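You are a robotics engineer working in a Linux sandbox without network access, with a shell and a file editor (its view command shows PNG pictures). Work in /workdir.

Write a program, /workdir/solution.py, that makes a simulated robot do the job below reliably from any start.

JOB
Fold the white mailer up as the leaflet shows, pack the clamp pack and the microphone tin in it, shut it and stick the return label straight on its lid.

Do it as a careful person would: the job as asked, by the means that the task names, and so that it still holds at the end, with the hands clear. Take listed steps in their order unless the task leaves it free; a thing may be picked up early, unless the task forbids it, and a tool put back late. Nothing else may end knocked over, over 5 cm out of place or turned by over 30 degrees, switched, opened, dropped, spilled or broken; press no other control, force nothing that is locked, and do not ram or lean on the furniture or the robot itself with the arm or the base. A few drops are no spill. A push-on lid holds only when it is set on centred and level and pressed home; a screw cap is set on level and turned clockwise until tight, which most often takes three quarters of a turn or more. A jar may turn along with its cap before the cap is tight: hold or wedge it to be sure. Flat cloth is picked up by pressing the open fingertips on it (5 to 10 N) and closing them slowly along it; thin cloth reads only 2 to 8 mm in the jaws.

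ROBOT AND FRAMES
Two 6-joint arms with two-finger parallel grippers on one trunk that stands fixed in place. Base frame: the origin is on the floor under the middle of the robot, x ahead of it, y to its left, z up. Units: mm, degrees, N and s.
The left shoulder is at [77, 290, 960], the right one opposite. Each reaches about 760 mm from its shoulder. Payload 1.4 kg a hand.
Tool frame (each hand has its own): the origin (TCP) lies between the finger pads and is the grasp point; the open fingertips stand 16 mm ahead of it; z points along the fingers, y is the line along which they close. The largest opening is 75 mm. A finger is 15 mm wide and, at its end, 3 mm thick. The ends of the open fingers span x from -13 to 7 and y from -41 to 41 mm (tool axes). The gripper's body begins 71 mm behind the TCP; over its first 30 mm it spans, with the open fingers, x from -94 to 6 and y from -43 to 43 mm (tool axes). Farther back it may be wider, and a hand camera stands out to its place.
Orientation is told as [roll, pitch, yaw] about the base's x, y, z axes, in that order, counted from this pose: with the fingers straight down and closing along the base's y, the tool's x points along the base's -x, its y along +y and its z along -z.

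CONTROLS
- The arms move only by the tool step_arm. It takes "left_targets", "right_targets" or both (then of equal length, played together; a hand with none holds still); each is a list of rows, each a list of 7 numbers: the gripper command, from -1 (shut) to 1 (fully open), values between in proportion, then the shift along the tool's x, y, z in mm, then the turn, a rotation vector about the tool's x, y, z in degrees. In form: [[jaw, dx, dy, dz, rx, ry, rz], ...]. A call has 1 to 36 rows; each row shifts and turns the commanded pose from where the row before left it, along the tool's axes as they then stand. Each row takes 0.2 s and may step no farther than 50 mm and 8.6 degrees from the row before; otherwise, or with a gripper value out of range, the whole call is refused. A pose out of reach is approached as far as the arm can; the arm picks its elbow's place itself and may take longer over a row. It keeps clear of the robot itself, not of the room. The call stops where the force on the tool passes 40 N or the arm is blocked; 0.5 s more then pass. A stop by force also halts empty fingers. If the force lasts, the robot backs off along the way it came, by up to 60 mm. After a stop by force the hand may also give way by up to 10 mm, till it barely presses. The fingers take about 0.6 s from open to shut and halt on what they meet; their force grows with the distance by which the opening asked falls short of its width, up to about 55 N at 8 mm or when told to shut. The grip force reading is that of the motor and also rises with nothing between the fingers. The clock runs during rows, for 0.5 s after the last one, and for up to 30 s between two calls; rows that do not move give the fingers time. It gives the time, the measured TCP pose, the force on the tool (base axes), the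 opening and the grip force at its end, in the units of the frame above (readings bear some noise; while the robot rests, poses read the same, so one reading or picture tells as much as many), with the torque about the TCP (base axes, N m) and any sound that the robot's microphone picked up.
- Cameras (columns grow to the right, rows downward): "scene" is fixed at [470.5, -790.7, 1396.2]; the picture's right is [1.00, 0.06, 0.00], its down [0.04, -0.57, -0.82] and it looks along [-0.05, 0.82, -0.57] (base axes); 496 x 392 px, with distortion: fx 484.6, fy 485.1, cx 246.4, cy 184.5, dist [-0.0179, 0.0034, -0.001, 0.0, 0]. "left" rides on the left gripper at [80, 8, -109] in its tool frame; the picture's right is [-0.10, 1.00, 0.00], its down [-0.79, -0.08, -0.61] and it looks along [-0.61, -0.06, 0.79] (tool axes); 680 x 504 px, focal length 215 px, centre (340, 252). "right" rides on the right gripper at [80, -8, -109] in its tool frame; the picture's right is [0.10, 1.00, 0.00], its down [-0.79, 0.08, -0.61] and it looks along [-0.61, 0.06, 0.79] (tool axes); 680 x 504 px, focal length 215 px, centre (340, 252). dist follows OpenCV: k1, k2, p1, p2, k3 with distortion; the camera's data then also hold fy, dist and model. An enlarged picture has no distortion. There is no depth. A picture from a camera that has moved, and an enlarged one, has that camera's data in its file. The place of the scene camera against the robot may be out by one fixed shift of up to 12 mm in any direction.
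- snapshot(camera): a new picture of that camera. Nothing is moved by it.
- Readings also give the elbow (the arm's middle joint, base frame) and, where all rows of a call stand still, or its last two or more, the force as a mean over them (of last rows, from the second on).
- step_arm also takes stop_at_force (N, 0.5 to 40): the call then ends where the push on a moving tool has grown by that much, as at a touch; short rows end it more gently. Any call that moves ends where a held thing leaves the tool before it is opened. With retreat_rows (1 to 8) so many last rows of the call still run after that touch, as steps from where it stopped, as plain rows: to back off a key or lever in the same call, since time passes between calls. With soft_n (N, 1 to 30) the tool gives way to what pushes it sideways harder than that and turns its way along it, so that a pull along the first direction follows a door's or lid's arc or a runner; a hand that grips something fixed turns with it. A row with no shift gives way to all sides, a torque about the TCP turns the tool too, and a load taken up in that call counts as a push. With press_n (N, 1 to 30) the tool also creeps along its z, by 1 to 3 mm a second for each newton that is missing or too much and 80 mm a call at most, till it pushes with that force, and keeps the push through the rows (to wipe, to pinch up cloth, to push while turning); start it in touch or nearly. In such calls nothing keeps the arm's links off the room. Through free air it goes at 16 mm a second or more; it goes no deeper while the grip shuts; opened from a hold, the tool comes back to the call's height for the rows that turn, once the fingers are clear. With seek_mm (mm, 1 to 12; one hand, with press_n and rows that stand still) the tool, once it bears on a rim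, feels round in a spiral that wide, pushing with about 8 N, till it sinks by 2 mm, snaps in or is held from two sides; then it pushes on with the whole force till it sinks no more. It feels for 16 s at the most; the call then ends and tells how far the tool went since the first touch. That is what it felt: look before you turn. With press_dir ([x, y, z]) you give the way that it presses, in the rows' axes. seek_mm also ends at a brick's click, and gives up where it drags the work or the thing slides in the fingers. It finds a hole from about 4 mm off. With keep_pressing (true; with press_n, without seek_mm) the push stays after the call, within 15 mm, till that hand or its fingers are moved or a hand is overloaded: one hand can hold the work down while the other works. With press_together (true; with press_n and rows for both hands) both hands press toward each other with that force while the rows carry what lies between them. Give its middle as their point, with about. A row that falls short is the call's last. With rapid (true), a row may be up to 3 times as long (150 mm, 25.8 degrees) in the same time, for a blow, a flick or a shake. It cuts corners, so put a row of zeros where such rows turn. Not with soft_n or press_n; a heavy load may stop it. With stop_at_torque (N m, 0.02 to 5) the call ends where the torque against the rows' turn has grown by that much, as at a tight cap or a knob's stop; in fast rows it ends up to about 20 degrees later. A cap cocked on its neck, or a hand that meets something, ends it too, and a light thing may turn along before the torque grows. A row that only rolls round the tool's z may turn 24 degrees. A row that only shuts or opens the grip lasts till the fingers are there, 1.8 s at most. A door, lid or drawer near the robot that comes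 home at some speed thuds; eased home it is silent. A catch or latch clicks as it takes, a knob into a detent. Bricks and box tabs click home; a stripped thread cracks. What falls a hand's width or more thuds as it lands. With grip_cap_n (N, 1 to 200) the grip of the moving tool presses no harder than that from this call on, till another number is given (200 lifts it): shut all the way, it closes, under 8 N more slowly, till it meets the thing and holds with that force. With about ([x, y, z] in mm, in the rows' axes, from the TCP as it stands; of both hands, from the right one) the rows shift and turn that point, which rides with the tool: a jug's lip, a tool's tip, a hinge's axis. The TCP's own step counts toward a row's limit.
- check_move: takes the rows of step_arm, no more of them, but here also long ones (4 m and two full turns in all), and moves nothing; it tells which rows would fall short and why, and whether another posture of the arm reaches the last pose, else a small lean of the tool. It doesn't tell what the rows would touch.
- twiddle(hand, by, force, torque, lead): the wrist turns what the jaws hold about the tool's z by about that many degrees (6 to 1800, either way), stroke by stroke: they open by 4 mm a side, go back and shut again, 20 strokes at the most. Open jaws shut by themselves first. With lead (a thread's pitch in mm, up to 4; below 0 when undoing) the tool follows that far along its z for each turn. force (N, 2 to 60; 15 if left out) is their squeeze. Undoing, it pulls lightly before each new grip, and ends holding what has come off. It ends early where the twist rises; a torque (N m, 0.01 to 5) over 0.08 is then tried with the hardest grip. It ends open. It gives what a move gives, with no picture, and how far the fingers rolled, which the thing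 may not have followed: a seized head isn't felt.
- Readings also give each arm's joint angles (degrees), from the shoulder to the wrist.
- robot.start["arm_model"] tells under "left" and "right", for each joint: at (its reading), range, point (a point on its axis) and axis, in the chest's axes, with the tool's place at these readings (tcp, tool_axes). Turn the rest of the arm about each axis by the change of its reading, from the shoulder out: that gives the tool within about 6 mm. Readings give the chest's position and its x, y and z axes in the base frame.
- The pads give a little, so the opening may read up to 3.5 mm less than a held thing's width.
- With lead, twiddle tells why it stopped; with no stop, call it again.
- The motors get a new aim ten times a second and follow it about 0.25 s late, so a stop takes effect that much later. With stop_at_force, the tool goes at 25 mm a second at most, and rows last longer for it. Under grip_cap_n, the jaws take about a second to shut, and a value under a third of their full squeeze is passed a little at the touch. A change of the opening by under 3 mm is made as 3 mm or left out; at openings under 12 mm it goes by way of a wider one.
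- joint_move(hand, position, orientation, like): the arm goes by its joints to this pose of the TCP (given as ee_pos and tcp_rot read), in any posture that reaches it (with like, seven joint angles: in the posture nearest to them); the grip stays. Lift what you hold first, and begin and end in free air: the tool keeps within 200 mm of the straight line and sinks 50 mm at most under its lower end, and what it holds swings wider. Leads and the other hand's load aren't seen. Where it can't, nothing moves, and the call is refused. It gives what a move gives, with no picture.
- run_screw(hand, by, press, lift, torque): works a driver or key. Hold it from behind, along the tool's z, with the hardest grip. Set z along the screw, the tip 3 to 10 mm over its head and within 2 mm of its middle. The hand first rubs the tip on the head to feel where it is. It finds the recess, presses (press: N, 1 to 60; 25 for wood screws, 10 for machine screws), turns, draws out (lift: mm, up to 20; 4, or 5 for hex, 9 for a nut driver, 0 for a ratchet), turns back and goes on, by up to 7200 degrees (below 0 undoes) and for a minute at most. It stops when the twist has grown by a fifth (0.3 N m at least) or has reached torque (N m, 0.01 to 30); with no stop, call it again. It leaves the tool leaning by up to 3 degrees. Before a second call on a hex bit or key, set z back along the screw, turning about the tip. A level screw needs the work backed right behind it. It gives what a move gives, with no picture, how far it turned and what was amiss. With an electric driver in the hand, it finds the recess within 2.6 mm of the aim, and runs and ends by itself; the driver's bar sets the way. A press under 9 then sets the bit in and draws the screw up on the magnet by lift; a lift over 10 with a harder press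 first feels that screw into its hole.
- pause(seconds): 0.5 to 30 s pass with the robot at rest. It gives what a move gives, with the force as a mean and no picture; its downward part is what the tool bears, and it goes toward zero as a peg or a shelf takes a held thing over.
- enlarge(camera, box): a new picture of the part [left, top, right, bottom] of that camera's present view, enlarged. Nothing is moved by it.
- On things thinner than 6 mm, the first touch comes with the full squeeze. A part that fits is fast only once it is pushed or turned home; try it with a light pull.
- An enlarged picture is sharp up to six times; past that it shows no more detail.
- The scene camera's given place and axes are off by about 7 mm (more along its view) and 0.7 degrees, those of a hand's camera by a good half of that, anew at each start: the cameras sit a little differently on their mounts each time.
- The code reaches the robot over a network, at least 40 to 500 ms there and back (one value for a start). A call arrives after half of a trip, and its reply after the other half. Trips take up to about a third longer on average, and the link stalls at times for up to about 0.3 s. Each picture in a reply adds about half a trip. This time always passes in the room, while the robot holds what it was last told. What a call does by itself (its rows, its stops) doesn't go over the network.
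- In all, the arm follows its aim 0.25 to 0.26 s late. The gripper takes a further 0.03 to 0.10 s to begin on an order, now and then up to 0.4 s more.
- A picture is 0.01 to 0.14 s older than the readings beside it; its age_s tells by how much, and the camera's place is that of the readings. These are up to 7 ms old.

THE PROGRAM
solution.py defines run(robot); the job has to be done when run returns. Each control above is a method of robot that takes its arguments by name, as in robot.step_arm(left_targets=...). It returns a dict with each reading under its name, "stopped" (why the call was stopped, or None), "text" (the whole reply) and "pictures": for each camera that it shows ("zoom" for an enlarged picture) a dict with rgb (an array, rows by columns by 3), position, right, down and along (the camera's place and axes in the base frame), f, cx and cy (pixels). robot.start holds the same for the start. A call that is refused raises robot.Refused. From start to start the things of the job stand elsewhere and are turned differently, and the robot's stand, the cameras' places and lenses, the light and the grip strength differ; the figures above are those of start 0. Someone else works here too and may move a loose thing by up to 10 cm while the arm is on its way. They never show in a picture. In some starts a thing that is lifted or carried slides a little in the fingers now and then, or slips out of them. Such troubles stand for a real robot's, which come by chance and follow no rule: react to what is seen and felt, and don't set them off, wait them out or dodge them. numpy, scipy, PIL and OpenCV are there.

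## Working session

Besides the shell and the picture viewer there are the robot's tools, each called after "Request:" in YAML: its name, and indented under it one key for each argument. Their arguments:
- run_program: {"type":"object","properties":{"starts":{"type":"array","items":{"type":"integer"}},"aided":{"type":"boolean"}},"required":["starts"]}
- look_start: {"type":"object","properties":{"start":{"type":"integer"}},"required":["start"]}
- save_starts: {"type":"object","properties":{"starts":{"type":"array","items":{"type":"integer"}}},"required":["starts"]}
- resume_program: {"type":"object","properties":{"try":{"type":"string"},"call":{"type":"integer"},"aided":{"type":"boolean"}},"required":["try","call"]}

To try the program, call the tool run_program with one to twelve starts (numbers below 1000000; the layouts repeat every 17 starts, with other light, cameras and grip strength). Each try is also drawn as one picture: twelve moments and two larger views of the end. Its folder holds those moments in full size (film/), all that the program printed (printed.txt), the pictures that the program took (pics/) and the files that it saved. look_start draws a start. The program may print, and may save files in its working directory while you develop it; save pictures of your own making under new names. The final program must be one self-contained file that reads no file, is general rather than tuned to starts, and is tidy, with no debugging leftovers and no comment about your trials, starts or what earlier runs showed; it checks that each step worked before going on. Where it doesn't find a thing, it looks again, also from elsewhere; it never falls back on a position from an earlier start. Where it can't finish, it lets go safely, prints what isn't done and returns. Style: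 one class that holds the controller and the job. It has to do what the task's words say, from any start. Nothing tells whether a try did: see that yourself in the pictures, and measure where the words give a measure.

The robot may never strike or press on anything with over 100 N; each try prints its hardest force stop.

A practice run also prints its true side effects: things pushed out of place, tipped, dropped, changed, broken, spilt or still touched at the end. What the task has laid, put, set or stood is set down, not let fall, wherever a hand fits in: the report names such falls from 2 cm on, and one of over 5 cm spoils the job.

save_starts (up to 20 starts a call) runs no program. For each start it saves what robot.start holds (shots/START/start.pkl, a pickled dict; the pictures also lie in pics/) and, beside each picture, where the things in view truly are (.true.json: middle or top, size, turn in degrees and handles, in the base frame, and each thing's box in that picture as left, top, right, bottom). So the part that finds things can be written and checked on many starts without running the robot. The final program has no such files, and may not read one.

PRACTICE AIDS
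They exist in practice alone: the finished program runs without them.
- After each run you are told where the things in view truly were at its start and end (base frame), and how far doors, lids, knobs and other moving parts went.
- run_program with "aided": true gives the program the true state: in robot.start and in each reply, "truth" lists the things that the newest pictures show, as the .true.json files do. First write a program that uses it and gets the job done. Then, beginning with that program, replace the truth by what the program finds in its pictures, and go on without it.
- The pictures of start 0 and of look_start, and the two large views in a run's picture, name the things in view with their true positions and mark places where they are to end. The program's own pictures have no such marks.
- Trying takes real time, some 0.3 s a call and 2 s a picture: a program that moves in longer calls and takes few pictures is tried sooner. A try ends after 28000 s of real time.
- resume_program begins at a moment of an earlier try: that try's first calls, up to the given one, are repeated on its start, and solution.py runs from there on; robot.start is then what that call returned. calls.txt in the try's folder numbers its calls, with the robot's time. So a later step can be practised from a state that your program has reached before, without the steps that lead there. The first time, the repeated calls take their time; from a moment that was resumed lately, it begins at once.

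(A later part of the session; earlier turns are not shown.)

```bash
cd /workdir && sed -n 95,215p dev/core.py
```

```text
            self.given_mount[h] = (R.T @ (cp - p), R.T @ cR)
        self.mount = dict(self.given_mount)
        self.white, self.lens = {}, {}
        for camera, picture in self.state['pictures'].items():
            rgb = cv2.blur(picture['rgb'], (3, 3))
            self.white[camera] = np.median(rgb[rgb[..., 2] >= np.percentile(rgb[..., 2], 97)], axis=0).astype(np.float32)
            self.lens[camera] = dict(zip('pR', self.given_camera(picture)), size=np.array(rgb.shape[1::-1]),
                                     **{key: picture[key] for key in ('f', 'cx', 'cy')})
        self.box_p, self.box_R = np.zeros(3), np.eye(3)
        self.angle = dict.fromkeys(PANELS, 0.0)
        self.rim = self.blank_edges()
        self.carries = np.array([[self.hangs_on(b, a) for b in PANELS] for a in PANELS])
        self.grips = {}
        self.clicks = 0
        self.adrift = set()
        self.views = []
        self.room = None

    def call(self, control, **arguments):
        try:
            reply = getattr(self.robot, control)(**arguments)
        except self.robot.Refused as refusal:
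            raise RuntimeError(str(refusal))
        self.clicks += 'click' in reply['text']
        return reply

    # ---------------------------------------------------------------- kinematics

    def read_arm(self, hand):
        model = self.state['arm_model'][hand]
        chest = np.array(self.state['chest position'])
        axis = np.array([unit(a) for a in np.array(model['axis'])[JOINTS]])
        low, high = np.array(model['range'])[JOINTS].T
        return dict(at=np.array(model['at'])[JOINTS], low=low, high=high, axis=axis,
                    point=np.array(model['point'])[JOINTS] + chest,
                    cross=np.array([np.cross(np.eye(3), a) for a in axis]), tcp=np.array(model['tcp']) + chest,
                    tool=Rotation.from_matrix(np.array(model['tool_axes']).T).as_matrix())

    def chain(self, hand, q):
        """The TCP's pose and the joints' points and axes at these joint angles."""
        arm = self.arm[hand]
        R, t = np.eye(3), np.zeros(3)
        points, axes = [], []
        for K, a, p, d in zip(arm['cross'], arm['axis'], arm['point'], np.radians(q - arm['at'])):
            points.append(R @ p + t)
            axes.append(R @ a)
            M = np.eye(3) + np.sin(d) * K + (1 - np.cos(d)) * K @ K
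            t = t + R @ (p - M @ p)
            R = R @ M
        return R @ arm['tcp'] + t, R @ arm['tool'], np.array(points), np.array(axes)

    def solve(self, hand, p, R, q):
        """Joint angles near q for a TCP pose, and by how many mm the pose is missed."""
        arm = self.arm[hand]
        for _ in range(60):
            pq, Rq, points, axes = self.chain(hand, q)
            e = np.r_[p - pq, 150 * np.radians(turn_of(R @ Rq.T))]
            miss = np.linalg.norm(e)
            if miss < 0.05:
                break
            J = np.hstack([np.cross(axes, pq - points), 150 * axes]).T
            dq = np.degrees(J.T @ np.linalg.solve(J @ J.T + (20 + miss) * np.eye(6), e))
            new = np.clip(q + dq * min(1, 25 / np.abs(dq).max()), arm['low'], arm['high'])
            if np.abs(new - q).max() < 0.005:
                break
            q = new
        return q, miss

    def margin(self, hand, q):
        return min((q - self.arm[hand]['low']).min(), (self.arm[hand]['high'] - q).min())

    def joints(self, hand):
        return np.array(self.state[hand + '_joint angles'])[JOINTS]

    def reading(self, hand):
        R = Rotation.from_euler('xyz', self.state[hand + '_tcp_rot'], degrees=True).as_matrix() @ DOWN
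        return np.array(self.state[hand + '_ee_pos']), R

    def corrected(self, hand, p, R, q, offset):
        """The true TCP pose that belongs to a pose and joint angles as they are read."""
        p0, R0 = self.chain(hand, q)[:2]
        p1, R1 = self.chain(hand, q + offset)[:2]
        return p + p1 - p0, R1 @ R0.T @ R

    def tip(self, hand):
        """The true pose of the point between the fingertips."""
        p, R = self.corrected(hand, *self.reading(hand), self.joints(hand), self.offset[hand])
        return p + R @ TIP, R

    # ---------------------------------------------------------------- motion

    def track(self, hand, poses, step, swing, spare=1.0):
        """The TCP commands, row by row, that take the fingertips through these true poses, or None.

        A pose is a place and an orientation; the force and torque that the tips are to exert and the opening may follow.
        In the poses themselves the joints have to stay `spare` degrees from their limits.
        """
        p0, R0, W0 = self.goal[hand]
        jaw0 = self.jaw[hand]
        q = self.joints(hand) + self.offset[hand]
        out = []
        for pose in poses:
            p1, R1, W1 = self.full(pose)
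            jaw1 = pose[3] if len(pose) > 3 else jaw0
            w = turn_of(R0.T @ R1)
            rows = np.linalg.norm(w) / swing + np.linalg.norm(W1 - W0) / 5
            n = max(1, int(np.ceil(max(rows, np.linalg.norm(p1 - p0) / step))))
            for s in np.arange(1, n + 1) / n:
                p, R, W = p0 + s * (p1 - p0), R0 @ turn(*(s * w)), W0 + s * (W1 - W0)
                q, miss = self.solve(hand, p - R @ TIP, R, q)
                points, axes = self.chain(hand, q)[2:]
                torques = np.cross(axes, (p - points) / 1000) @ W[:3] + axes @ W[3:]
                aim = q - self.offset[hand] + np.degrees(torques / STIFFNESS)
                if miss > 1.0 or min(self.margin(hand, aim), self.margin(hand, q) + 1) < (spare if s == 1 else 1):
                    return None
                out.append((*self.chain(hand, aim)[:2], jaw0 + s * (jaw1 - jaw0)))
            p0, R0, W0, jaw0 = p1, R1, W1, jaw1
        return out

    @staticmethod
    def full(pose):
```

```bash
cd /workdir && sed -n 1,250p dev/fold.py
```

```text
    # ---------------------------------------------------------------- poses in the mailer's frame

    def pose(self, place, R, force=(0, 0, 0), lever=(0, 0, 0)):
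        """A pose of the tips from a place and a force in the mailer's axes; the force acts `lever` away from them."""
        force = self.box_R @ np.array(force, float)
        return self.at(*place), R, np.r_[force, np.cross(self.box_R @ np.array(lever, float) / 1000, force)]

    def turned(self, R, w):
        return self.box_R @ turn(*w) @ self.box_R.T @ R

    def slanted(self, hand, outward, back, roll=0.0):
        """The hand leans to its own side and toward the front; its camera faces the front, or with roll 90 that side."""
        return self.box_R @ turn(-SIDE[hand] * outward) @ turn(y=-back) @ turn(z=-SIDE[hand] * roll) @ DOWN

    def roomy(self, near, far):
        """A lean toward the robot, which has to be the less the nearer to it the mailer lies."""
        return np.interp(self.box_p[0], [340, 375], [near, far])

    def aside(self, hand, *rolls):
        """Put the hand out of the way, turned to each of these rolls in turn; with no roll its camera overlooks the mailer."""
        self.go(hand, *[self.pose((-10, SIDE[hand] * 210, 135), self.slanted(hand, 20, 5, roll)) for roll in rolls], step=40, rest=1)
        self.anchor(hand)

    def outside(self, panel, spot, angles, behind=4.0):
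        """Where a fingertip stands that touches the outside of a panel at a spot of the flat blank, and the way it pushes."""
        M, t = self.frame(panel, angles)
        return M @ np.r_[spot, CARD / 2 - behind] + t, M[:, 2]

    def stiffness(self, hand, way):
        """The force per millimetre with which the arm resists a push along this direction."""
        points, axes = self.chain(hand, self.joints(hand))[2:]
        levers = np.cross(axes, (self.tip(hand)[0] - points) / 1000) @ way
        return 1e-3 / (levers ** 2 / STIFFNESS).sum()

    def sweep(self, hand, path, stops, force, most=10.0):
        """Push a panel through these angles, the harder the more the fingertip lags; path(angle) is place, way, orientation."""
        for a, b in zip(stops, stops[1:] + stops[-1:] * 2):
            steps = [path(angle) for angle in np.linspace(a, b, int(abs(b - a) / 12) + 2)[1:]]
            self.go(hand, *[(*self.pose(place, R, force * way), *jaw) for place, way, R, *jaw in steps], step=15, rest=1)
            way = self.box_R @ steps[-1][1]
            lag = (self.goal[hand][0] - self.tip(hand)[0]) @ way
            if b == stops[-1]: self.say('sweep %.0f %.1fN lag %.0f' % (b, force, lag), hand)  # dev
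            if any(np.linalg.norm(self.goal[h][0] - self.tip(h)[0]) > 24 + 8 * (h == hand) for h in HANDS):
                raise RuntimeError('the mailer gave way instead of its crease')
            if b == stops[-1] and lag < 3:
                break
            force = np.clip(force + 0.9 * lag * self.stiffness(hand, way), 0, most)
        return force

    def hold(self, hand, u, v, R, force=18.0, jaw=0.0):
        """Press the mailer to the table with shut fingertips."""
        down = self.touch(hand, *self.pose((u, v, CARD), R, -force * UP))
        self.go(hand, self.pose((u, v, 100), R), down[0], jaw=jaw, rest=1)
        self.settle(hand, *down[0], within=3, tries=1)
        self.confirm(hand)
        self.go(hand, *down[1:])

    def lift(self, hand, height=100.0):
        p, R = self.tip(hand)[0], self.goal[hand][1]
        self.go(hand, (p, R), (np.r_[p[:2], TABLE + height], R))

    # ---------------------------------------------------------------- the flat blank

    def steer(self, target, press):
        """Slide the flat blank to a place and square to the robot, caged between two fingertips in opposite corners."""
        yaw = turn_of(self.box_R)[2]
        route = self.route(target, np.clip(yaw, -60, 60))
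        above, paths, ends = {}, {}, {}
        for h in HANDS:
            flip = SIDE[h] * np.array([1 if (yaw > 0) == (abs(yaw) > 12) else -1, 1, 0])
            places = [self.at(*(flip * c)) for c in ((72, 150, 0), (70, 140, 0), (68, 132, 0), (62, 131, 0))]
            places += [p + R @ (flip * [56, 130, 0]) for p, R in route]
            for lean, roll in product((5, 12, -8, 20, -20, 28, 36, 44), (0, -80 * SIDE[h], 80 * SIDE[h])):
                poses = [(p + [0, 0, 1], self.stance(h, p, lean, 0, roll), press * np.r_[0.55 * unit(p - last + [0, 0, -1e-3])[:2], -1])
                         for p, last in zip(places, places[:1] + places)]
                above[h] = [(poses[0][0] + [0, 0, z], poses[0][1]) for z in (90, 16)]
                if self.reaches(h, above[h] + poses + [(poses[-1][0] + [0, 0, 70], poses[-1][1])]):
                    break
            paths[h], ends[h] = self.touch(h, *poses[0]) + poses[1:], poses[-1]
        self.move(**above, jaw=dict.fromkeys(HANDS, 0), rest=1)
        for h in HANDS:
            self.settle(h, *above[h][-1], within=2.5)
        self.confirm(*HANDS)
        self.move(**paths, rest=1)
        for _ in range(2):
            self.say('steered', *HANDS)
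            lag = {h: (ends[h][0] - self.tip(h)[0]) * [1, 1, 0] for h in HANDS}
            if 4 < max(map(np.linalg.norm, lag.values())) < 45:
                self.move(**{h: [(self.goal[h][0] + lag[h], *ends[h][1:])] for h in HANDS}, step=8, rest=1)
        self.move(**{h: [(self.tip(h)[0] + [0, 0, z], self.goal[h][1]) for z in (0, 12, 70)] for h in HANDS}, rest=1)

    def prise(self, hand, edge, out, camera, tilt=42.0, land=(7.0, 0.0)):
        """Raise a panel that lies on the table: one finger bears on the card past the crease, the other lifts the edge."""
        edge, out, camera = np.r_[edge, 0.0], np.r_[out, 0.0], np.r_[camera, 0.0]
        axis = np.cross(out, UP)

        def on_toe(R, place, angle, force):
            lever = turn(*(angle * axis)) @ (out * OPEN / 2)
            return self.pose(place - lever, self.turned(R, angle * axis), force, lever)

        def on_heel(R, angle, width, press, share=0.9):
            lever = turn(*(angle * axis)) @ (-out * width / 2)
            return self.pose(edge - width * out + CARD * UP - lever, self.turned(R, angle * axis), -press * UP, share * lever)

        start = edge + land[0] * out + land[1] * camera
        for lean in (0.35, 0.45, 0.25, 0.15):
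            R = self.facing(-lean * camera - UP, camera)
            down = self.touch(hand, *on_toe(R, start, -8, -4 * UP))
            down += [on_toe(R, edge - 2 * out, a, -f * UP - out) for a, f in ((-8, 4), (-3, 6))]
            if not self.hindrance(hand, down + [on_heel(R, -2.3, OPEN, 20, 0.2), on_heel(R, tilt, OPEN, 20), on_heel(R, tilt - 3, OPEN, 0)]):
                break
        self.go(hand, on_toe(R, start + 60 * UP, -8, 0 * UP), down[0], jaw=OPEN, rest=1, grip_cap_n=200)
        self.settle(hand, *down[0], within=1.5, tries=2)
        self.confirm(hand)
        press = min(30, 98 * self.stiffness(hand, UP))
        self.go(hand, *down[1:], on_heel(R, -2.3, OPEN, press, 0.2), step=5)
        self.go(hand, jaw=0, rest=2, grip_cap_n=0.43 * press)
        width = self.width(hand)
        self.say('pinch %.2f %.0fN %.0fN' % (lean, press, self.state[hand + '_grasp_force']), hand)
        self.go(hand, *[on_heel(R, a, width, press) for a in np.r_[4, np.linspace(11, tilt, 5)]], swing=8.3)
        self.say('tilt %.0fN' % self.state[hand + '_grasp_force'], hand)
        self.go(hand, (*on_heel(R, tilt - 5, OPEN, 8), OPEN), jaw=self.width(hand) + 3, grip_cap_n=200, rest=1)
        p, tilted = on_heel(R, tilt - 6, OPEN, 0)[:2]
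        self.go(hand, (p, tilted), (p + 60 * UP, R))

    # ---------------------------------------------------------------- walls and ears

    def raise_front(self):
        self.aside('right', 45)
        self.hold('left', 22, 42, self.slanted('left', 39, 0, 90), 26)
        R = self.slanted('right', 27, self.roomy(0, 8), 85)

        def wall(angle):
            edge, way = self.outside('front', (-109, -45), {'front': angle}, 2)
            face = self.outside('front', (-51.4 - 43, -45), {'front': angle})[0]
            return (edge - [0, 0, 16], unit(way + [0.4, 0, 0]), R) if angle < 75 else (face, way, R)

        self.go('right', self.pose((-105, -50, 70), R), self.pose((-120, -46, 30), R), self.pose((-120, -46, 14), R), jaw=0, rest=1)
        self.go('right', self.pose((-114, -46, 5), R), self.pose(wall(22)[0], R, (1.5, 0, 0)), step=5)
        force = self.sweep('right', wall, [22, 50, 90, 115, 138], 4)
        for force in np.arange(force + 3, 28, 3.5):
            u, _, z = self.local(self.tip('right')[0])
            place, way, _ = wall(max(135, np.degrees(np.arctan2(z - 1.5, -51.4 - u)) + 9))
            self.go('right', self.pose(place, R, force * way), rest=2)
            self.say('flat %d' % force, 'right')
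            if np.linalg.norm(self.state['right_ft_force']) > 29:
                break
        self.go('right', self.pose(place, R, force * way), rest=12)
        self.say('flat', 'right')
        self.go('right', *[self.pose(wall(a)[0], R) for a in np.linspace(145, 76, 6)], step=20)
        self.lift('right')
        self.lift('left')
        self.angle.update({'front': 95, 'left front ear': -42, 'right front ear': -42})

    def tilted(self, hand, place, R, press, back, tilt):
        """The pose of a hand that holds the mailer and has rolled it about the lower edge on that hand's side."""
        place = place + back * unit(UP - self.box_R.T @ R[:, 2])
        edge, roll = np.array([0, SIDE[hand] * 90.0, 0]), (-SIDE[hand] * tilt, 0, 0)
        return self.pose(edge + turn(*roll) @ (place - edge), self.turned(R, roll), -press * UP)

    def by_front(self, hand, angle, press=0.0, back=0.0, tilt=0.0, lean=24.0):
        """The pose of a hand that holds the front wall at this angle."""
        R = self.turned(self.slanted(hand, lean, 0, 90), (0, angle - 90, 0))
        place = self.outside('front', (-72 - lean / 3, SIDE[hand] * (57 - 0.38 * lean)), {'front': angle}, 0)[0]
        return self.tilted(hand, place, R, press, back, tilt)

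    def by_rim(self, hand, angle, press=0.0, back=0.0):
        """The pose of a hand that holds the front wall and keeps out of the way of the lid."""
        return self.by_front(hand, angle, press, back, lean=42)

    def by_ear(self, hand, angle, press=0.0, back=0.0, tilt=0.0, ear=88.0, lean=-38.0):
        """The pose of a hand that holds the back wall at this angle by its ear."""
        R = self.turned(self.slanted(hand, 90 - ear, lean), (0, -angle, 0))
        panel = hand + ' back ear'
        place = self.outside(panel, (81, SIDE[hand] * 104), {'back': angle, panel: ear}, 0)[0]
        return self.tilted(hand, place, R, press, back, tilt)

    def by_side(self, hand, angle=90.0, press=0.0, back=0.0, tilt=0.0):
        """The pose of a hand that holds the double wall on its side."""
        R = self.slanted(hand, 0, 53)
        return self.tilted(hand, np.array([2, SIDE[hand] * 80, 33]), R, press, back, tilt)

    def grip(self, hand, by, angle, jaw=40.0):
        """Take hold of a panel; by(hand, angle) is the pose for it."""
        way = [by(hand, angle, back=back) for back in (80, 45)]
        self.go(hand, *(way if self.track(hand, way, 40, 8) else way[1:]), jaw=jaw, rest=1)
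        self.settle(hand, *by(hand, angle, back=45)[:2], within=3, tries=1)
        if not self.grips:
            self.confirm(hand)
        self.go(hand, by(hand, angle), step=15, rest=1)
        self.clamp(hand, by)

    def clamp(self, hand, by):
        self.go(hand, jaw=0, rest=2)
        self.grips[hand] = by
        self.say('gripped', hand)
        if self.width(hand) < 1:
            raise RuntimeError('the fingers missed the card')

    def carry(self, hand, angle, target):
        """Slide the mailer, which this hand holds, to a place and square to the robot."""
        place = self.local(self.tip(hand)[0])
        self.box_p, self.box_R = target, np.eye(3)
        p, R = self.at(*place), self.grips[hand](hand, angle)[1]
        self.go(hand, (p, R), step=10, rest=1)
        self.settle(hand, p, R, within=4)
        self.box_p = self.box_p + (self.tip(hand)[0] - p) * [1, 1, 0]
        self.say('carried', hand)

    def release(self, hand, angle=90.0):
        by = self.grips.pop(hand, None)
        if by:
            self.go(hand, by(hand, angle), jaw=30, rest=2)
            self.go(hand, by(hand, angle, back=45), by(hand, angle, back=80))

    def fold_ear(self, hand, end, top=180):
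        side, panel = SIDE[hand], '%s %s ear' % (hand, end)
        start = self.angle[panel]
        stances = {'front': ([12, 25, 36, 36, 32], [self.roomy(9, 18), self.roomy(9, 14), 8, -5, -18], [95, 85, 35, 0, 0]),
                   'back': ([33, 33, 34, 34, 25], [3, 3, 3, 6, 10], [0, 0, 0, 0, 0])}[end]

        def ear(angle, behind=5.0):
            R = self.slanted(hand, *[np.interp(angle, [-40, 0, 60, 110, 160], a) for a in stances])
            return *self.outside(panel, (80 if end == 'back' else -73, side * 116), {**self.angle, panel: angle}, behind), R

        p, _, R = ear(start, 16)
        away = -self.box_R.T @ R[:, 2]
        self.go(hand, self.pose(p + 40 * away + 65 * UP, R), self.pose(p + 40 * away + 15 * UP, R), self.pose(p, R), jaw=0)
        self.sweep(hand, ear, [start] + [a for a in (10, 60, 120, 160) if a > start + 25] + [top], 1.5, 4)
        p, way, R = ear(top)
        away = -self.box_R.T @ R[:, 2]
        self.go(hand, self.pose(p, R), self.pose(p - 12 * way, R), self.pose(p - 15 * way + 75 * away, R))
        self.angle[panel] = 92

    def crease_ear(self, hand, holder):
        """Bend a back ear up, which the holder offers by tilting the mailer."""
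        def astride(lean, v, z, jaw):
            return *self.pose((80, SIDE[hand] * v, z), self.slanted(hand, lean, 10)), jaw

        by_ear = partial(self.by_ear, lean=10)
        self.go(holder, self.by_front(holder, 90, 1, tilt=18), rest=1)
        self.go(hand, astride(45, 160, 130, OPEN), astride(50, 138, 84, OPEN), rest=1)
        self.go(hand, astride(50, 118, 60, OPEN), astride(50, 96, 54, OPEN), step=12)
        self.go(hand, astride(45, 98, 56, 0), step=1, rest=3)
        self.say('pinched', hand)
        self.move(**{holder: [self.by_front(holder, 90, 3)], hand: [by_ear(hand, 0, ear=70)]}, step=10, swing=4, rest=1)
        self.go(hand, by_ear(hand, 0, 1, ear=102), rest=1)
        self.say('bent', hand)
        self.go(hand, by_ear(hand, 0, ear=75), by_ear(hand, 0, ear=55))
```

```bash
cd /workdir && cat dev/job.py
```

```text
    # ---------------------------------------------------------------- packing

    def pick(self, hand, name, attempt):
        """Take a thing with the hand leaning as it has to in the mailer; returns its width and the pose it is taken in."""
        p, yaw = self.find_thing(hand, name)
        away, round_ = self.stance(hand, p), len(THINGS[name][0]) > 4
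        if round_:
            grips = [(turn_of(away @ DOWN)[2] + a, 48) for a in (0, 45, -45, 80, -80)]
        else:
            grips = sorted([(yaw + a, 56 if a % 180 else 40) for a in (0, 90, 180, 270)],
                           key=lambda g: np.linalg.norm(turn_of(away.T @ turn(z=g[0]) @ DOWN)) + 3 * g[1])
        grips = [(turn(z=bearing) @ turn(y=-lean) @ DOWN, width) for lean in (PACKING_LEAN, 20, 38) for bearing, width in grips]
        grips = (grip for grip in grips if self.reaches(hand, [(p + z * UP, grip[0]) for z in (100, -16, 40)]))
        grips = list(islice(grips, 1 + attempt // 2))
        if not grips:
            raise RuntimeError('the %s is out of reach' % name)
        R, width = grips[-1]
        self.go(hand, (p + 90 * UP, R), (p + 30 * UP, R), jaw=min(width + 26, OPEN), rest=1)
        self.settle(hand, p + 30 * UP, R, within=2)
        near, turned = self.refind(hand, name, p, yaw)
        R = R if round_ else turn(z=turned) @ R
        self.go(hand, *[(self.goal[hand][0] + near - p - z * UP, R) for z in (15, 36)], step=6, rest=1)
        self.settle(hand, near - 12 * UP, R, within=2, tries=2)
        self.go(hand, jaw=0, rest=2, grip_cap_n=12)
        self.say('picked', hand)
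        if abs(self.width(hand) - width) > 6:
            raise RuntimeError('the fingers missed the %s' % name)
        return self.width(hand), (near - 12 * UP, R)

    def set_down(self, hand, p, R):
        self.go(hand, (p + 23 * UP, R), *self.touch(hand, p, R, -4 * UP), step=12, rest=1)
        self.say('set', hand)
        self.go(hand, jaw=self.width(hand) + 10, rest=2, grip_cap_n=200)
        p, back = self.tip(hand)[0], -R[:, 2] * [1, 1, 0]
        self.go(hand, (p, R), (p + 10 * back + 40 * UP, R), (p + 30 * back + 110 * UP, R), step=15, rest=1)

    def put_in(self, hand, name, v, attempt):
        """Carry a thing low to the mailer and set it down in it; if the hand is stopped, the thing is put back."""
        width, (home, taken) = self.pick(hand, name, attempt)
        R = self.slanted(hand, 0, np.degrees(np.arccos(-taken[2, 2])))
        try:
            self.lift(hand, 45)
            for path in ([(-6, SIDE[hand] * 175, 50)], [(-6, SIDE[hand] * 140, 88), (-6, v, 88)]):
                self.go(hand, *[self.pose(place, R) for place in path], step=20, rest=1)
                self.say('carried', hand)
                if self.width(hand) < width - 8:
                    raise RuntimeError('the %s has slipped out of the fingers' % name)
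            self.settle(hand, *self.goal[hand][:2], within=2)
            self.set_down(hand, self.goal[hand][0] * [1, 1, 0] + (TABLE + 7) * UP, R)
        except RuntimeError:
            if self.jaw[hand] < 5 and self.width(hand) > 10:
                self.lift(hand, 95)
                self.go(hand, (home + 85 * UP, taken), step=20)
                self.set_down(hand, home, taken)
            raise

    def pack(self, name, v):
        for attempt in range(6):
            self.attempt(self.put_in, 'left', name, v, attempt)
            if self.is_packed(name, self.inspect()):
                return
        raise RuntimeError('the %s is not in the mailer' % name)

    # ---------------------------------------------------------------- the label

    @staticmethod
    def label_pinch(middle, yaw, lean, R):
        """The poses in which the lower finger lifts the label's free end round the feeder's edge and the upper one closes on it."""
        forward, _, back = turn(y=-lean).T
        wide, poses = np.interp(lean, [22, 45], [72, 42]), []
        for bend, gap, jaw in [(0, 7, wide), *[(bend, -6, wide) for bend in np.linspace(0, 90 - lean, 4)], (90 - lean, -2, 0)]:
            tip = turn(y=bend) @ [-24, 0, 0] - [18.5, 0, 0] - 16 * back - gap * forward
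            poses.append((middle + turn(z=yaw) @ (tip + jaw / 2 * forward), R, [], jaw))
        return poses

    def take_label(self, hand):
        """Pinch the end of the label that stands out from its feeder and peel it off; returns the hand's stance to it."""
        middle, yaw = self.find_label(hand)
        for lean, twist, skew in sorted(product((45, 38, 30, 22), (0, 8, 16, 24), (0, 10)), key=lambda s: 3 * s[1] + s[2] - 2 * s[0]):
            R, back = turn(z=yaw) @ turn(y=-lean) @ turn(x=-skew) @ turn(z=90 - twist) @ DOWN, turn(z=yaw) @ turn(y=-lean) @ UP
            pinch = self.label_pinch(middle, yaw, lean, R)
            p, jaw = pinch[0][0] + 30 * back, pinch[0][3]
            if self.reaches(hand, [(p + 40 * UP, R), (p, R), *pinch, (pinch[-1][0] + 85 * UP, R)]):
                break
        else:
            raise RuntimeError('the label is out of reach')
        self.log('   stance', lean, twist, skew)
        self.go(hand, (p + 40 * UP, R), (p, R), jaw=jaw, rest=1)
        self.settle(hand, p, R, within=2)
        middle, turned = self.refind(hand, 'return label', middle, yaw)
        pinch = self.label_pinch(middle, yaw + turned, lean, R)
        self.go(hand, (pinch[0][0] + self.goal[hand][0] - self.tip(hand)[0], R), step=10, rest=1)
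        self.settle(hand, *pinch[0][:2], within=2, tries=2)
        self.say('beside', hand)
        self.peek(hand)  # dev
        self.go(hand, *pinch[1:-1], step=3, rest=1)
        self.say('bent', hand)
        self.peek(hand)  # dev
        self.go(hand, pinch[-1], step=2.5, rest=2)
        self.say('pinch', hand)
        self.peek(hand)  # dev
        self.go(hand, *[(pinch[-1][0] + turn(z=yaw) @ [-8, 0, z], R) for z in (20, 70)], step=8)
        self.peek(hand)  # dev
        return turn(y=-45) @ turn(x=-skew) @ turn(z=90) @ DOWN

    def show_label(self, hand, stance):
        """Show the label to the other hand's camera; returns how far it reaches past the tips, its offset and a truer stance."""
        R = self.box_R @ stance
        self.go(hand, self.pose((-10, SIDE[hand] * 150, 170), R))
        sheet = self.box_R @ turn(y=-45) @ np.array([[0, 0, 1], [0, 1, 0], [-1, 0, 0]])
        for roll in (-70, -55, -40, 0):
            pose = self.pose((-12, SIDE[hand] * 15, LID_TOP + 100), turn(*(roll * -sheet[:, 0])) @ R)
            if self.reaches(hand, [pose]):
                self.go(hand, pose, rest=1)
                p, shown = self.tip(hand)
                axes = shown @ R.T @ sheet
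                picture = self.look_at(OTHER[hand], p + 30 * axes[:, 0], 85)
                score, middle, skew = self.match(picture, 'return label', p + 30 * axes[:, 0], 25, 1, range(-25, 26), axes)
                along, across, _ = turn(z=-skew) @ ((middle - p) @ axes)
                self.log('   held %.2f %d %.0f %.0f %d' % (score, roll, along, across, skew))
                if score > 0.27:
                    return along + 42.5, across, self.box_R.T @ turn(*(-skew * sheet[:, 2])) @ R
        raise RuntimeError('the label is not in the fingers')

    def stick_label(self, hand):
        """Lay the label on the lid from its far end, hold it there with the other hand and let go."""
        other = OTHER[hand]
        length, v, stance = self.show_label(hand, self.take_label(hand))
        self.go(hand, self.pose((-12, 0, LID_TOP + 90), self.box_R @ stance), rest=1)
        self.see([self.view(other)])
        R, slopes = self.box_R @ stance, np.radians([65, 48, 35, 20, 6])
        arc = [self.pose((45 - length * np.cos(a), -v, LID_TOP + length * np.sin(a)), R) for a in slopes]
        self.go(hand, arc[0], step=8, rest=1)
        self.settle(hand, *arc[0][:2], within=1.5)
        self.say('over', hand)
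        self.go(hand, *[(p + self.goal[hand][0] - arc[0][0], R) for p, *_ in arc[1:]], step=5, rest=1)
        self.say('laid', hand)
        finger = self.slanted(other, 52, -12, 45)
        self.go(other, self.pose((18, SIDE[other] * 60, 140), finger), self.pose((18, 0, LID_TOP + 20), finger), jaw=0, rest=1)
        self.settle(other, *self.goal[other][:2], within=3, tries=1)
        self.go(other, *self.touch(other, *self.pose((18, 0, LID_TOP + 2), finger, -6 * UP)), rest=2)
        self.go(hand, jaw=12, rest=2)
        self.go(hand, self.pose((-55, 0, LID_TOP + 16), R), self.pose((-75, 0, LID_TOP + 36), R), step=6)
        self.go(hand, self.pose((-60, SIDE[hand] * 110, 130), R))
        self.aside(hand, 0)
        self.lift(other, 120)

    def label_on_lid(self):
        """The turn of the label on the lid, told by the strokes of its print; None if the lid is bare."""
        pictures = self.inspect('lid')[1::2]
        grid = np.stack(np.meshgrid(np.arange(-40, 43, 0.4), np.arange(-52, 52, 0.4), LID_TOP + 0.5, indexing='ij'), -1)[:, :, 0]
        ink = strokes = 0
        for picture in pictures:
            level = np.nan_to_num(self.sample(self.tones(picture)[0][..., 1], self.project(picture, grid @ self.box_R.T + self.box_p)))
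            along, across = np.gradient(level / np.median(level))
            ink += np.mean(np.hypot(along, across) > 0.04) / len(pictures)
            strokes += np.sum((along + 1j * across) ** 4)
        self.log('   on lid %.3f' % ink, np.angle(strokes, deg=True) / 4)
        return np.angle(strokes, deg=True) / 4 if ink > 0.02 else None

    def smooth_label(self, hand):
        """Press the label down all over."""
        R = self.slanted(hand, 12, 10, 0)
        self.go(hand, self.pose((0, 0, 120), R), self.pose((0, 0, LID_TOP + 16), R), jaw=24, rest=1)
        self.settle(hand, *self.goal[hand][:2], within=2, tries=2)
        for u in (0, 17, 34, -17, -34):
            self.go(hand, *self.touch(hand, *self.pose((u, 0, LID_TOP + 2), R, -7 * UP)), rest=2)
            self.go(hand, self.pose((u, 0, LID_TOP + 14), R))
        self.lift(hand, 120)

    def label(self):
        for _ in range(4):
            self.attempt(self.stick_label, 'right')
            if self.label_on_lid() is not None:
                self.attempt(self.smooth_label, 'left')
                skew = self.label_on_lid()
                if skew is None or abs(skew) > 6 or self.angle['lid'] < 84:
                    break
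                return
        raise RuntimeError('the label is not straight on the shut lid')

    # ---------------------------------------------------------------- the job

    def inspect(self, *doubtful):
        """Put the free hands aside and look at the mailer, twice with each if panels are in doubt; returns the pictures."""
        pictures = []
        for h in sorted(HANDS, key=lambda h: abs(self.local(self.tip(h)[0])[1])):
            if h not in self.grips:
                rolled = abs(self.box_R[:, 1] @ self.goal[h][1][:, 0]) > 0.4
                if doubtful:
                    self.aside(h, *([80] if rolled else [0, 80]))
                    pictures.append(self.view(h))
                self.aside(h, *([80, 0] if rolled and not doubtful else [0]))
                pictures.append(self.view(h))
        self.see(pictures, *doubtful)
        return pictures

    def let_go(self, *hands):
        """Open the fingers and draw the hands back the way that they came, a hand that holds the mailer last."""
        for h in sorted(hands, key=lambda h: h in self.grips):
            self.grips.pop(h, None)
            p, R = self.tip(h)
            back = unit(UP - R[:, 2])
            for step in (dict(jaw=min(OPEN, self.width(h) + 25), rest=2, grip_cap_n=200), dict(step=15)):
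                with suppress(RuntimeError):
                    self.go(h, (p + ('step' in step) * max(60, (TABLE + 130 - p[2]) / back[2]) * back, R), **step)

    def attempt(self, step, *arguments, hands=HANDS):
        """Run a step; if it meets with trouble, these hands let go."""
        try:
            step(*arguments)
            return True
        except RuntimeError as trouble:
            print('trouble:', trouble)
            self.say('trouble in %s: %s' % (getattr(step, '__name__', ''), trouble), *HANDS)
            self.let_go(*hands)
            return False

    def check(self, *doubtful):
        """Look at these panels; if the mailer cannot be made out, let go of it and look again with both hands."""
        if not self.attempt(self.inspect, *doubtful):
            self.inspect(*doubtful)

    def achieve(self, panel, least, step, *arguments, tries=4, also=()):
        """Repeat a step till the pictures show the panel at this angle at least."""
        for _ in range(tries):
            self.attempt(step, *arguments)
            self.check(panel, *also)
            self.say('> ' + panel)
            if self.angle[panel] >= least:
                return
        raise RuntimeError('the %s is not folded' % panel)

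    def steady(self, hand, by, place):
        """Have this hand, and no other, hold the mailer by its front wall, at this place."""
        if OTHER[hand] in self.grips or self.grips.get(hand, by) not in (self.by_front, self.by_rim):
            for h in list(self.grips):
                self.release(h)
            self.inspect()
        if hand not in self.grips:
            self.aside(hand, 80)
            self.grip(hand, by, self.angle['front'])
        elif self.grips[hand] != by:
            self.go(hand, self.grips[hand](hand, 90), jaw=26, rest=2)
            self.go(hand, by(hand, 90), rest=1)
            self.clamp(hand, by)
        self.bring(hand, 90, place)

    def bring(self, hand, angle, place):
        if np.linalg.norm(place - self.box_p) > 12 or abs(turn_of(self.box_R)[2]) > 4:
            self.carry(hand, angle, place)
            self.inspect()

    def take_bearings(self):
        for _ in range(3):
            self.locate_blank()
            if self.attempt(self.calibrate):
                return
        raise RuntimeError('the hands cannot be gauged against the blank')

    def square_blank(self):
        """Steer the flat blank to the working place, unless it lies there."""
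        for press in (6, 7, 9, 11, 7, 11):
            target = self.place_for(378, -8)
            self.log('target', target, 'from', self.box_p, turn_of(self.box_R)[2])
            if np.linalg.norm(target - self.box_p) < 18 and abs(turn_of(self.box_R)[2]) < 6:
                return
            self.attempt(self.steer, target, press)
            self.locate_blank()
        if np.linalg.norm(target - self.box_p) > 28 or abs(turn_of(self.box_R)[2]) > 10:
            raise RuntimeError('the blank cannot be brought to the working place')

    def prise_front(self):
        if np.linalg.norm(self.place_for(378, -8) - self.box_p) > 28 or abs(turn_of(self.box_R)[2]) > 10:
            self.square_blank()
        self.prise('right', (-109, -45), (-1, 0), (0, -1), 44)
        self.angle['front'] = 20

    def front_ear(self, hand):
        holder, place = OTHER[hand], self.place_for(378, -8)
        by = self.by_front if place[0] > 345 else self.by_rim
        self.steady(holder, by, place)
        self.go(holder, by(holder, 82, 6))
        self.angle['front'] = 82
        self.fold_ear(hand, 'front')
        self.go(holder, by(holder, 90, 3))
        self.angle['front'] = 90

    def back_ear(self, hand):
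        spots = [(u, -220) for u in (80, 130, 180)] * (hand == 'right')
        self.steady(OTHER[hand], self.by_front, self.place_for(378, -8, hand=spots))
        if self.angle[hand + ' back ear'] < 25:
            self.crease_ear(hand, OTHER[hand])
        else:
            self.fold_ear(hand, 'back')

    def raise_back(self):
        if 'right' in self.grips:
            self.let_go('right')
            self.inspect('back')
        self.steady('left', self.by_rim, self.place_for(352, -8))
        self.go('left', self.by_rim('left', 90, 5))
        self.inspect('back')
        self.lift_back('right')
        self.release('left')

    def hold_for_side(self, hand):
        """Hold the mailer where this hand can roll its wall: for the left one by a back ear, then by the latched left wall."""
        if hand == 'left':
            if self.grips.get('right') != self.by_ear:
                self.achieve('back', 72, self.raise_back)
                self.bring('right', 85, self.place_for(390, -8, back=100))
            return
        place = self.place_for(384, 35, back=100, left=100)
        if self.grips.get('left') != self.by_side and self.box_p[0] < min(365, place[0] - 12):
            if 'right' not in self.grips:
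                self.steady('right', self.by_front, place)
            self.bring('right', 89, place)
        if 'right' in self.grips:
            self.release('right')
            self.inspect()
        if self.grips.get('left') != self.by_side:
            self.grip('left', self.by_side, 90, 30)
        self.bring('left', 90, place)

    def close_side(self, hand, tilt):
        """Roll a side wall over its ears and work it till its tab clicks into the slot."""
        holder, clicks = OTHER[hand], self.clicks
        outer, top, inner = panels = [hand + ' ' + panel for panel in ('outer', 'top', 'inner')]
        for _ in range(6):
            if sum(self.angle[panel] for panel in panels) < 225:
                ready = self.attempt(self.hold_for_side, hand) and self.attempt(self.roll_side, hand, tilt, hands=[hand])
            else:
                ready = holder in self.grips or self.attempt(self.steady, holder, self.by_front, self.place_for(384, 0, 100, 100))
                ready = ready and self.attempt(self.over_side, hand, hands=[hand])
            if ready:
                self.attempt(self.latch, hand, clicks, hands=[hand])
            if self.clicks > clicks:
                self.angle.update({'front': 89, 'back': 89, hand + ' front ear': 89, hand + ' back ear': 89, outer: 90, top: 82, inner: 98})
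                self.check(outer)
            else:
                self.check(*['back'] * (holder not in self.grips), *panels)
            self.say('> ' + outer)
            if self.clicks > clicks and self.angle[outer] > 82:
                return
        raise RuntimeError('the %s wall is not latched' % hand)

    def over_side(self, hand):
        self.go(hand, self.pose((-12, SIDE[hand] * 80, 100), self.slanted(hand, 0, 30)), jaw=44)

    def latch(self, hand, clicks):
        self.squeeze(hand)
        self.go(hand, self.pose((0, SIDE[hand] * 80, 100), self.slanted(hand, 0, 30)))
        if self.clicks == clicks:
            self.press_home(hand)

    def wing(self, hand):
        holder = OTHER[hand]
        self.steady(holder, self.by_rim, self.place_for(388, 42, back=100, left=100, right=100))
        self.go(holder, self.by_rim(holder, 90, 6))
        self.aside(hand, 80)
        if self.angle[hand + ' wing'] < 25:
            self.crease(hand, self.by_wing, 102)
            self.angle[hand + ' wing'] = 50
        else:
            self.fold_wing(hand)

    def over_flap(self):
        """Hold the mailer with the left hand and bring the right one above the upright lid; returns its pose."""
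        self.steady('left', self.by_rim, self.place_for(388, 42, back=100, left=100, right=100))
        self.go('left', self.by_rim('left', 90, 6))
        self.aside('right', 80)
        high = self.pose((40, -130, 225), self.slanted('right', 40, 0, 90))
        self.go('right', high)
        return high

    def crease_flap(self):
        high = self.over_flap()
        self.crease('right', self.by_flap, 92)
        self.angle['flap'] = 45
        self.go('right', high)

    def shut(self):
        if self.grips:
            self.release('left')
            self.inspect('lid', 'flap')
        if self.angle['lid'] > 62:
            return self.press_lid('left')
        self.back_up('left')
        self.aside('right', 0, 80)
        self.fold_flap('right')
        self.lead_in('right')
        p, R = self.tip('left')[0], self.goal['left'][1]
        self.go('left', (p, R), (p + self.box_R @ [12, 0, 10], R), self.pose((78, 50, 110), R))
        self.press_lid('left', 'right')

    def fold_up(self):
        self.take_bearings()
        self.square_blank()
        self.take_bearings()
        self.achieve('front', 10, self.prise_front, tries=6)
        self.achieve('front', 84, self.raise_front, also=('left front ear', 'right front ear'))
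        for hand in HANDS[::-1]:
            self.achieve(hand + ' front ear', 84, self.front_ear, hand)
        for hand in HANDS:
            self.achieve(hand + ' back ear', 84, self.back_ear, hand, tries=6)
        self.close_side('left', 13)
        self.close_side('right', 24)
        self.attempt(self.release, 'left')
        self.check()

    def close_lid(self):
        for hand in HANDS:
            self.achieve(hand + ' wing', 82, self.wing, hand, tries=6)
        self.achieve('flap', 25, self.crease_flap)
        self.achieve('lid', 85, self.shut, tries=3, also=('flap',))

    def work(self):
        steps = [('fold the mailer up', self.fold_up), ('pack the clamp pack', partial(self.pack, 'clamp pack', -29)),
                 ('pack the microphone tin', partial(self.pack, 'microphone tin', 28)), ('shut the mailer', self.close_lid),
                 ('stick the label on', self.label)]
        try:
            while steps:
                steps[0][1]()
                steps.pop(0)
        except RuntimeError as trouble:
            print('Stopped: %s. Not done: %s.' % (trouble, ', '.join(name for name, _ in steps)))
            self.say('STOPPED %s' % trouble)
            self.let_go(*HANDS)
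        for h in HANDS:
            self.attempt(partial(self.go, h, self.park(h), step=40), hands=())
```

```bash
cd /workdir && sed -n 250,480p dev/fold.py
```

```text
        self.go(hand, by_ear(hand, 0, ear=75), by_ear(hand, 0, ear=55))
        self.go(hand, by_ear(hand, 0, ear=55), jaw=30, rest=1)
        self.go(hand, by_ear(hand, 0, back=70, ear=55))
        self.angle[hand + ' back ear'] = 52

    def lift_back(self, hand):
        """Raise the back wall by an ear; from flat the wrist needs two grips for it."""
        start = self.angle['back']
        if start < 18:
            by_ear = partial(self.by_ear, lean=np.interp(self.box_p[0], [350, 385], [-8, 0]))
            self.grip(hand, by_ear, start, 36)
            self.go(hand, *[by_ear(hand, a, 3, ear=90) for a in np.linspace(start, 60, 8)], rest=1)
            self.say('lifted', hand)
            start = 27
            self.go(hand, *[by_ear(hand, a, ear=90) for a in np.linspace(52, start, 4)])
            self.go(hand, jaw=30, rest=2)
            self.go(hand, self.by_ear(hand, start), rest=1)
            self.clamp(hand, self.by_ear)
        else:
            self.grip(hand, self.by_ear, start, 36)
        self.go(hand, *[self.by_ear(hand, a, 3) for a in np.linspace(start, 85, 8)], rest=1)
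        self.angle['back'] = 85
        self.say('swung', hand)

    def at_side(self, hand, v, z, lean, jaw, force=(0, 0), finger=-1, u=-9):
        """The pose in which one fingertip (1: the inner, -1: the outer) stands at v and z, on the hand's side of the mailer."""
        side = SIDE[hand]
        place = np.array([u, side * v, z]) + finger * (turn(-side * lean) @ [0, side, 0]) * jaw / 2
        R = self.turned(self.slanted(hand, lean, np.interp(v, [105, 170], [30, 15])), (0, 0, 1.5 * side * min(lean, 0)))
        return *self.pose(place, R, (0, side * force[0], force[1])), jaw

    def astride(self, hand, top, inner, reach, low, force):
        """The outer fingertip leans on the outer wall, `low` above the table; the other bears on the inner wall."""
        angles = {hand + ' outer': 90, hand + ' top': top, hand + ' inner': inner}
        _, v, z = self.outside(hand + ' inner', (0, SIDE[hand] * (147.1 + reach)), angles, 1.5)[0]
        across, up = 85 - SIDE[hand] * v, z - low
        return self.at_side(hand, 85, low, np.degrees(np.arctan2(up, across)), np.hypot(across, up), force)

    def raise_side(self, hand, tilt):
        """Raise a side wall from below, while the other hand tilts the mailer, get astride it and crease its top strip."""
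        side, holder = SIDE[hand], OTHER[hand]
        by, finger = self.grips[holder], partial(self.at_side, hand, finger=1, u=-16)

        def flap(outer, top, lean, jaw, force):
            p, way = self.outside(hand + ' inner', (0, side * 186), {hand + ' outer': outer, hand + ' top': top}, 3)
            return finger(side * p[1], p[2], lean, jaw, force * way[1:] * [side, 1])

        end = 295 * np.array([np.cos(np.radians(tilt - 2)), np.sin(np.radians(tilt - 2))]) - [90, 0]
        self.go(holder, by(holder, 94, 4), by(holder, 94, 4, tilt=tilt), rest=1)
        self.say('tilted', holder)
        self.go(hand, *[finger(end[0] + v, end[1] + z, 50, 0) for v, z in ((34, 40), (22, -26), (-18, -34))], step=20)
        self.say('under', hand)
        self.move(**{holder: [by(holder, 85, 7)], hand: [finger(*((175, 28) if tilt < 15 else (140, 56)), 50, 0, (-0.5, 0.5))]},
                  step=8, swing=4, rest=1)
        self.say('down', hand)
        self.go(hand, finger(132, 62, 50, 0, (-1, 1)), finger(104, 90, 52, 0, (-1, 1)), flap(88, 20, 55, 10, 1.5), step=15)
        self.go(holder, by(holder, 92, 7))
        self.angle.update({'back': 90, hand + ' outer': 88, hand + ' top': 20, hand + ' inner': 15})
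        self.say('a', hand)
        self.see([self.view(hand)], hand + ' outer')
        if self.angle[hand + ' outer'] < 50:
            raise RuntimeError('the side wall has not come up')
        self.go(hand, flap(90, 35, 58, 60, 2.5), self.astride(hand, 35, 18, 38, 34, (-4, -2)), step=10, rest=1)
        self.say('b', hand)
        self.go(hand, self.astride(hand, 60, 25, 28, 37, (-3, -4)), self.astride(hand, 85, 20, 18, 40, (-2, -6)), swing=3, rest=2)
        self.say('d', hand)

    def catch_side(self, hand):
        """Get astride a side wall that has sprung back half rolled, and push it upright."""
        holder = OTHER[hand]
        self.go(holder, self.grips[holder](holder, 86, 7))
        self.go(hand, *[self.at_side(hand, v, z, 39, 50) for v, z in ((175, 85), (150, 55))], step=20)
        self.go(hand, *[self.at_side(hand, v, z, 39, 50, (-f, 0)) for v, z, f in ((126, 30, 0), (105, 30, 1), (88, 35, 3))], step=8)
        self.go(holder, self.grips[holder](holder, 92, 7))
        self.say('a', hand)
        self.go(hand, self.at_side(hand, 85, 43, 45, 36, (-3, 0)), step=5)
        self.say('d', hand)

    def roll_side(self, hand, tilt):
        """Roll the inner wall of a side over the ears and close the fingers on it, so that its tab drops into the slot."""
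        fingers, clicks = partial(self.at_side, hand), self.clicks
        if self.angle[hand + ' top'] + self.angle[hand + ' inner'] < 45:
            self.raise_side(hand, tilt)
        else:
            self.catch_side(hand)
        self.go(hand, self.astride(hand, 90, 40, 30, 33, (-2, -3)), fingers(88, 25, -8, 33, (-1, -1)), swing=4, rest=1)
        self.say('f', hand)
        self.go(hand, fingers(88, 24, -8, 24, (-1, 0)), fingers(88, 24, -7, 14, (-1, 0)), fingers(86, 24, -2, 10), swing=1, rest=2)
        self.say('i', hand)
        self.go(hand, fingers(85, 24, 3, 10, (0, -8)), swing=3, rest=2)
        self.say('j', hand)
        self.seat_tab(hand, clicks)
        self.angle.update({hand + ' outer': 90, hand + ' top': 84, hand + ' inner': 96})

    def seat_tab(self, hand, clicks):
        """Ease the fingers and stroke the inner wall down with them, till its tab clicks."""
        fingers = partial(self.at_side, hand)
        for jaw in (11, 10, 12):
            if self.clicks > clicks:
                break
            self.go(hand, fingers(86, 28, 0, 15), rest=2)
            self.say('eased', hand)
            self.go(hand, fingers(86, 26, 3, jaw), rest=1)
            self.say('closed', hand)
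            self.go(hand, fingers(85, 18, 5, jaw, (0, -4)), step=3, rest=2)
            self.say('k', hand)

    def squeeze(self, hand):
        """Squeeze a double wall till its tab stands over the slot."""
        self.go(hand, self.pose((-9, SIDE[hand] * 80, 24), self.slanted(hand, 1, 30)), jaw=0, rest=4, grip_cap_n=22)
        self.say('squeezed', hand)
        self.go(hand, jaw=30, rest=2, grip_cap_n=200)
        self.say('open', hand)

    def press_home(self, hand):
        """Press on the top of a double wall, so that its tab goes home in the slot."""
        side, R = SIDE[hand], self.slanted(hand, 52, 25)
        self.go(hand, self.pose((-9, side * 68, 95), R), jaw=0, rest=1)
        self.go(hand, *self.touch(hand, *self.pose((-9, side * 66, 60), R, (0, 0, -12))), jaw=0, rest=3)
        self.say('pressed', hand)
        self.lift(hand, 110)

    # ---------------------------------------------------------------- the lid

    def by_wing(self, hand, angle, press=0.0, back=0.0):
        """The pose of a hand that holds a wing of the upright lid at this angle."""
        R = self.turned(self.slanted(hand, 52, 0, 90), (0, 0, SIDE[hand] * angle))
        place = self.outside(hand + ' wing', (163, SIDE[hand] * 92), {'back': 90, hand + ' wing': angle}, 0)[0]
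        return self.tilted(hand, place, R, press, back, 0)

    def by_flap(self, hand, angle, press=0.0, back=0.0):
        """The pose of a hand that holds the tuck flap of the upright lid at this angle; the lid leans back as it bends."""
        lid = -0.14 * angle
        R = self.turned(self.slanted(hand, 30, 0, 90), (0, -angle - lid, 0))
        place = self.outside('flap', (225, SIDE[hand] * 46), {'back': 90, 'lid': lid, 'flap': angle}, 0)[0]
        return self.tilted(hand, place, R, press, back, 0)

    def crease(self, hand, by, angle):
        """Take a flat panel between the fingers, bend it to this angle and let it spring back."""
        self.grip(hand, by, 0, 50)
        self.go(hand, *[by(hand, a) for a in np.linspace(0, angle, 10)], rest=1)
        self.say('bent', hand)
        self.go(hand, *[by(hand, a) for a in np.linspace(angle - 10, angle / 2, 4)])
        self.release(hand, angle / 2)

    def fold_wing(self, hand):
        """Push a creased wing round with the front finger, the other being behind the lid, and pinch it flat."""
        side = SIDE[hand]

        def finger(u, v, jaw, force=0.0):
            return *self.pose((u + jaw / 2, side * v, 110), self.slanted(hand, np.interp(v, [50, 100], [64, 52]), 0, 90), (0, -side * force, 0)), jaw

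        p, R = finger(26, 120, 44)[:2]
        self.go(hand, (p + self.box_R @ [-5, side * 25, 35], R), finger(26, 120, 44), jaw=44, rest=1)
        self.settle(hand, p, R, within=2.5, tries=2)
        self.go(hand, finger(24, 85, 44, 0.5), finger(23, 65, 42, 2.5), finger(26, 45, 34, 2.5), step=12, rest=1)
        self.say('pushed', hand)
        self.go(hand, finger(38, 36, 20, 1), finger(48, 34, 0), step=4, rest=3)
        self.say('flat', hand)
        self.go(hand, finger(30, 42, 30), finger(28, 70, 34), finger(28, 120, 34), step=15)
        self.go(hand, (p + self.box_R @ [0, side * 40, 45], R))
        self.angle[hand + ' wing'] = 91

    def back_up(self, hand):
        """Stand two fingertips behind the back wall, the lower one on the table, so that the mailer cannot slide away."""
        side, R = SIDE[hand], self.slanted(hand, 45, 0)
        lever = np.array([0, side * 20.0, -20])
        place = np.array([64, side * 25, 2]) - lever
        self.go(hand, self.pose((90, side * 150, 120), R), self.pose((78, side * 12, 45), R), jaw=56, rest=1)
        self.settle(hand, self.at(*place) + 8 * UP, R, within=1.5, tries=2)
        self.go(hand, *self.touch(hand, *self.pose(self.local(self.goal[hand][0]) - 8 * UP, R, -8 * UP, lever))[2:], rest=1)
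        self.say('block', hand)

    def corner(self, hand, lid, flap, pitch, jaw):
        """The pose with the front fingertip on the tuck flap and the other one behind or on the lid."""
        place = self.outside('flap', (245.5, 0), {'back': 90, 'lid': lid, 'flap': flap}, 1.5)[0] + turn(y=-pitch) @ [jaw / 2, 0, 2]
        return *self.pose(place, self.turned(self.slanted(hand, 34, 0, 90), (0, -pitch, 0))), jaw

    def fold_flap(self, hand):
        """Push the creased flap down till it makes a corner with the lid, and pinch that corner."""
        start = np.array([self.angle['lid'], self.angle['flap'], max(self.angle['lid'] - 8, 0)])
        lid = max(start[0] - 8, 20)
        end = np.array([lid, TUCK_BEND - 2, lid - 24])
        p, R = self.corner(hand, *start, TUCK_JAW + 15)[:2]
        self.go(hand, (p + self.box_R @ [0, SIDE[hand] * 120, 25], R), (p + 25 * UP, R), jaw=TUCK_JAW + 15, rest=1)
        self.settle(hand, p + 15 * UP, R, within=2)
        self.confirm(hand)
        self.guide(hand, [self.corner(hand, *step, TUCK_JAW + 15) for step in np.linspace(start, end, 8)]
                   + [self.corner(hand, *end, TUCK_JAW + spare) for spare in (15, 7, 0)])
        self.angle.update({'lid': lid, 'flap': TUCK_BEND})
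        self.say('pinched', hand)

    def lead_in(self, hand):
        """Lower the lid by that corner, the wrist turning with it, and watch that the flap passes inside the front wall."""
        place, jaw, aim, flap = (self.box_p, self.box_R), TUCK_JAW, self.angle['lid'], 0
        while True:
            self.see([self.view(hand)], 'lid', 'flap', play=24)
            self.say('lid %d' % aim, hand)
            lid = self.angle['lid']
            flap = max(self.angle['flap'], flap - 4) if lid > 58 else self.angle['flap']
            if lid > 64 and flap > 98 and self.tip(hand)[0][2] < TABLE + 90:
                return
            if flap < (96 if lid > 58 else 80) or aim > 76:
                raise RuntimeError('the flap does not go into the mailer')
            if flap < np.interp(lid, [30, 45, 55, 62], [106, TUCK_BEND, TUCK_BEND, 102]):
                jaw -= 3
            steps = aim + np.array([5, 10] if lid < 42 else [3] if lid > 50 and flap < 104 else [4])
            self.box_p, self.box_R = place
            self.guide(hand, [self.corner(hand, step, TUCK_BEND + 4, step - 24, jaw) for step in steps])
            self.angle.update({'lid': lid + steps[-1] - aim, 'flap': flap})
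            aim = steps[-1]

    def on_lid(self, hand, angle, press=0.0):
        place = self.outside('lid', (158.6, SIDE[hand] * 42), {'back': 90, 'lid': angle}, 2)[0]
        return self.pose(place, self.slanted(hand, 30, 8), -press * UP)

    def press_lid(self, hand, other=None):
        """Set the fingertips on the lid, so that the other hand can let go of it, and press it home."""
        p, R, load = self.on_lid(hand, self.angle['lid'], 4)
        self.go(hand, (p + self.box_R @ [10, SIDE[hand] * 20, 50], R), *self.touch(hand, p, R, load), jaw=0, rest=1)
        self.say('taken', hand)
        if other:
            p, R = self.tip(other)[0], self.goal[other][1]
            self.go(other, (p - 15 * R[:, 2], R, [], 45), (p - 45 * R[:, 2] + 35 * UP, R), step=10)
        for press in (6, 10, 15):
            self.go(hand, self.on_lid(hand, 90, press), step=5, rest=2)
            self.say('press', hand)
        self.lift(hand, 130)
        self.angle.update({'lid': 90, 'flap': 88})
```

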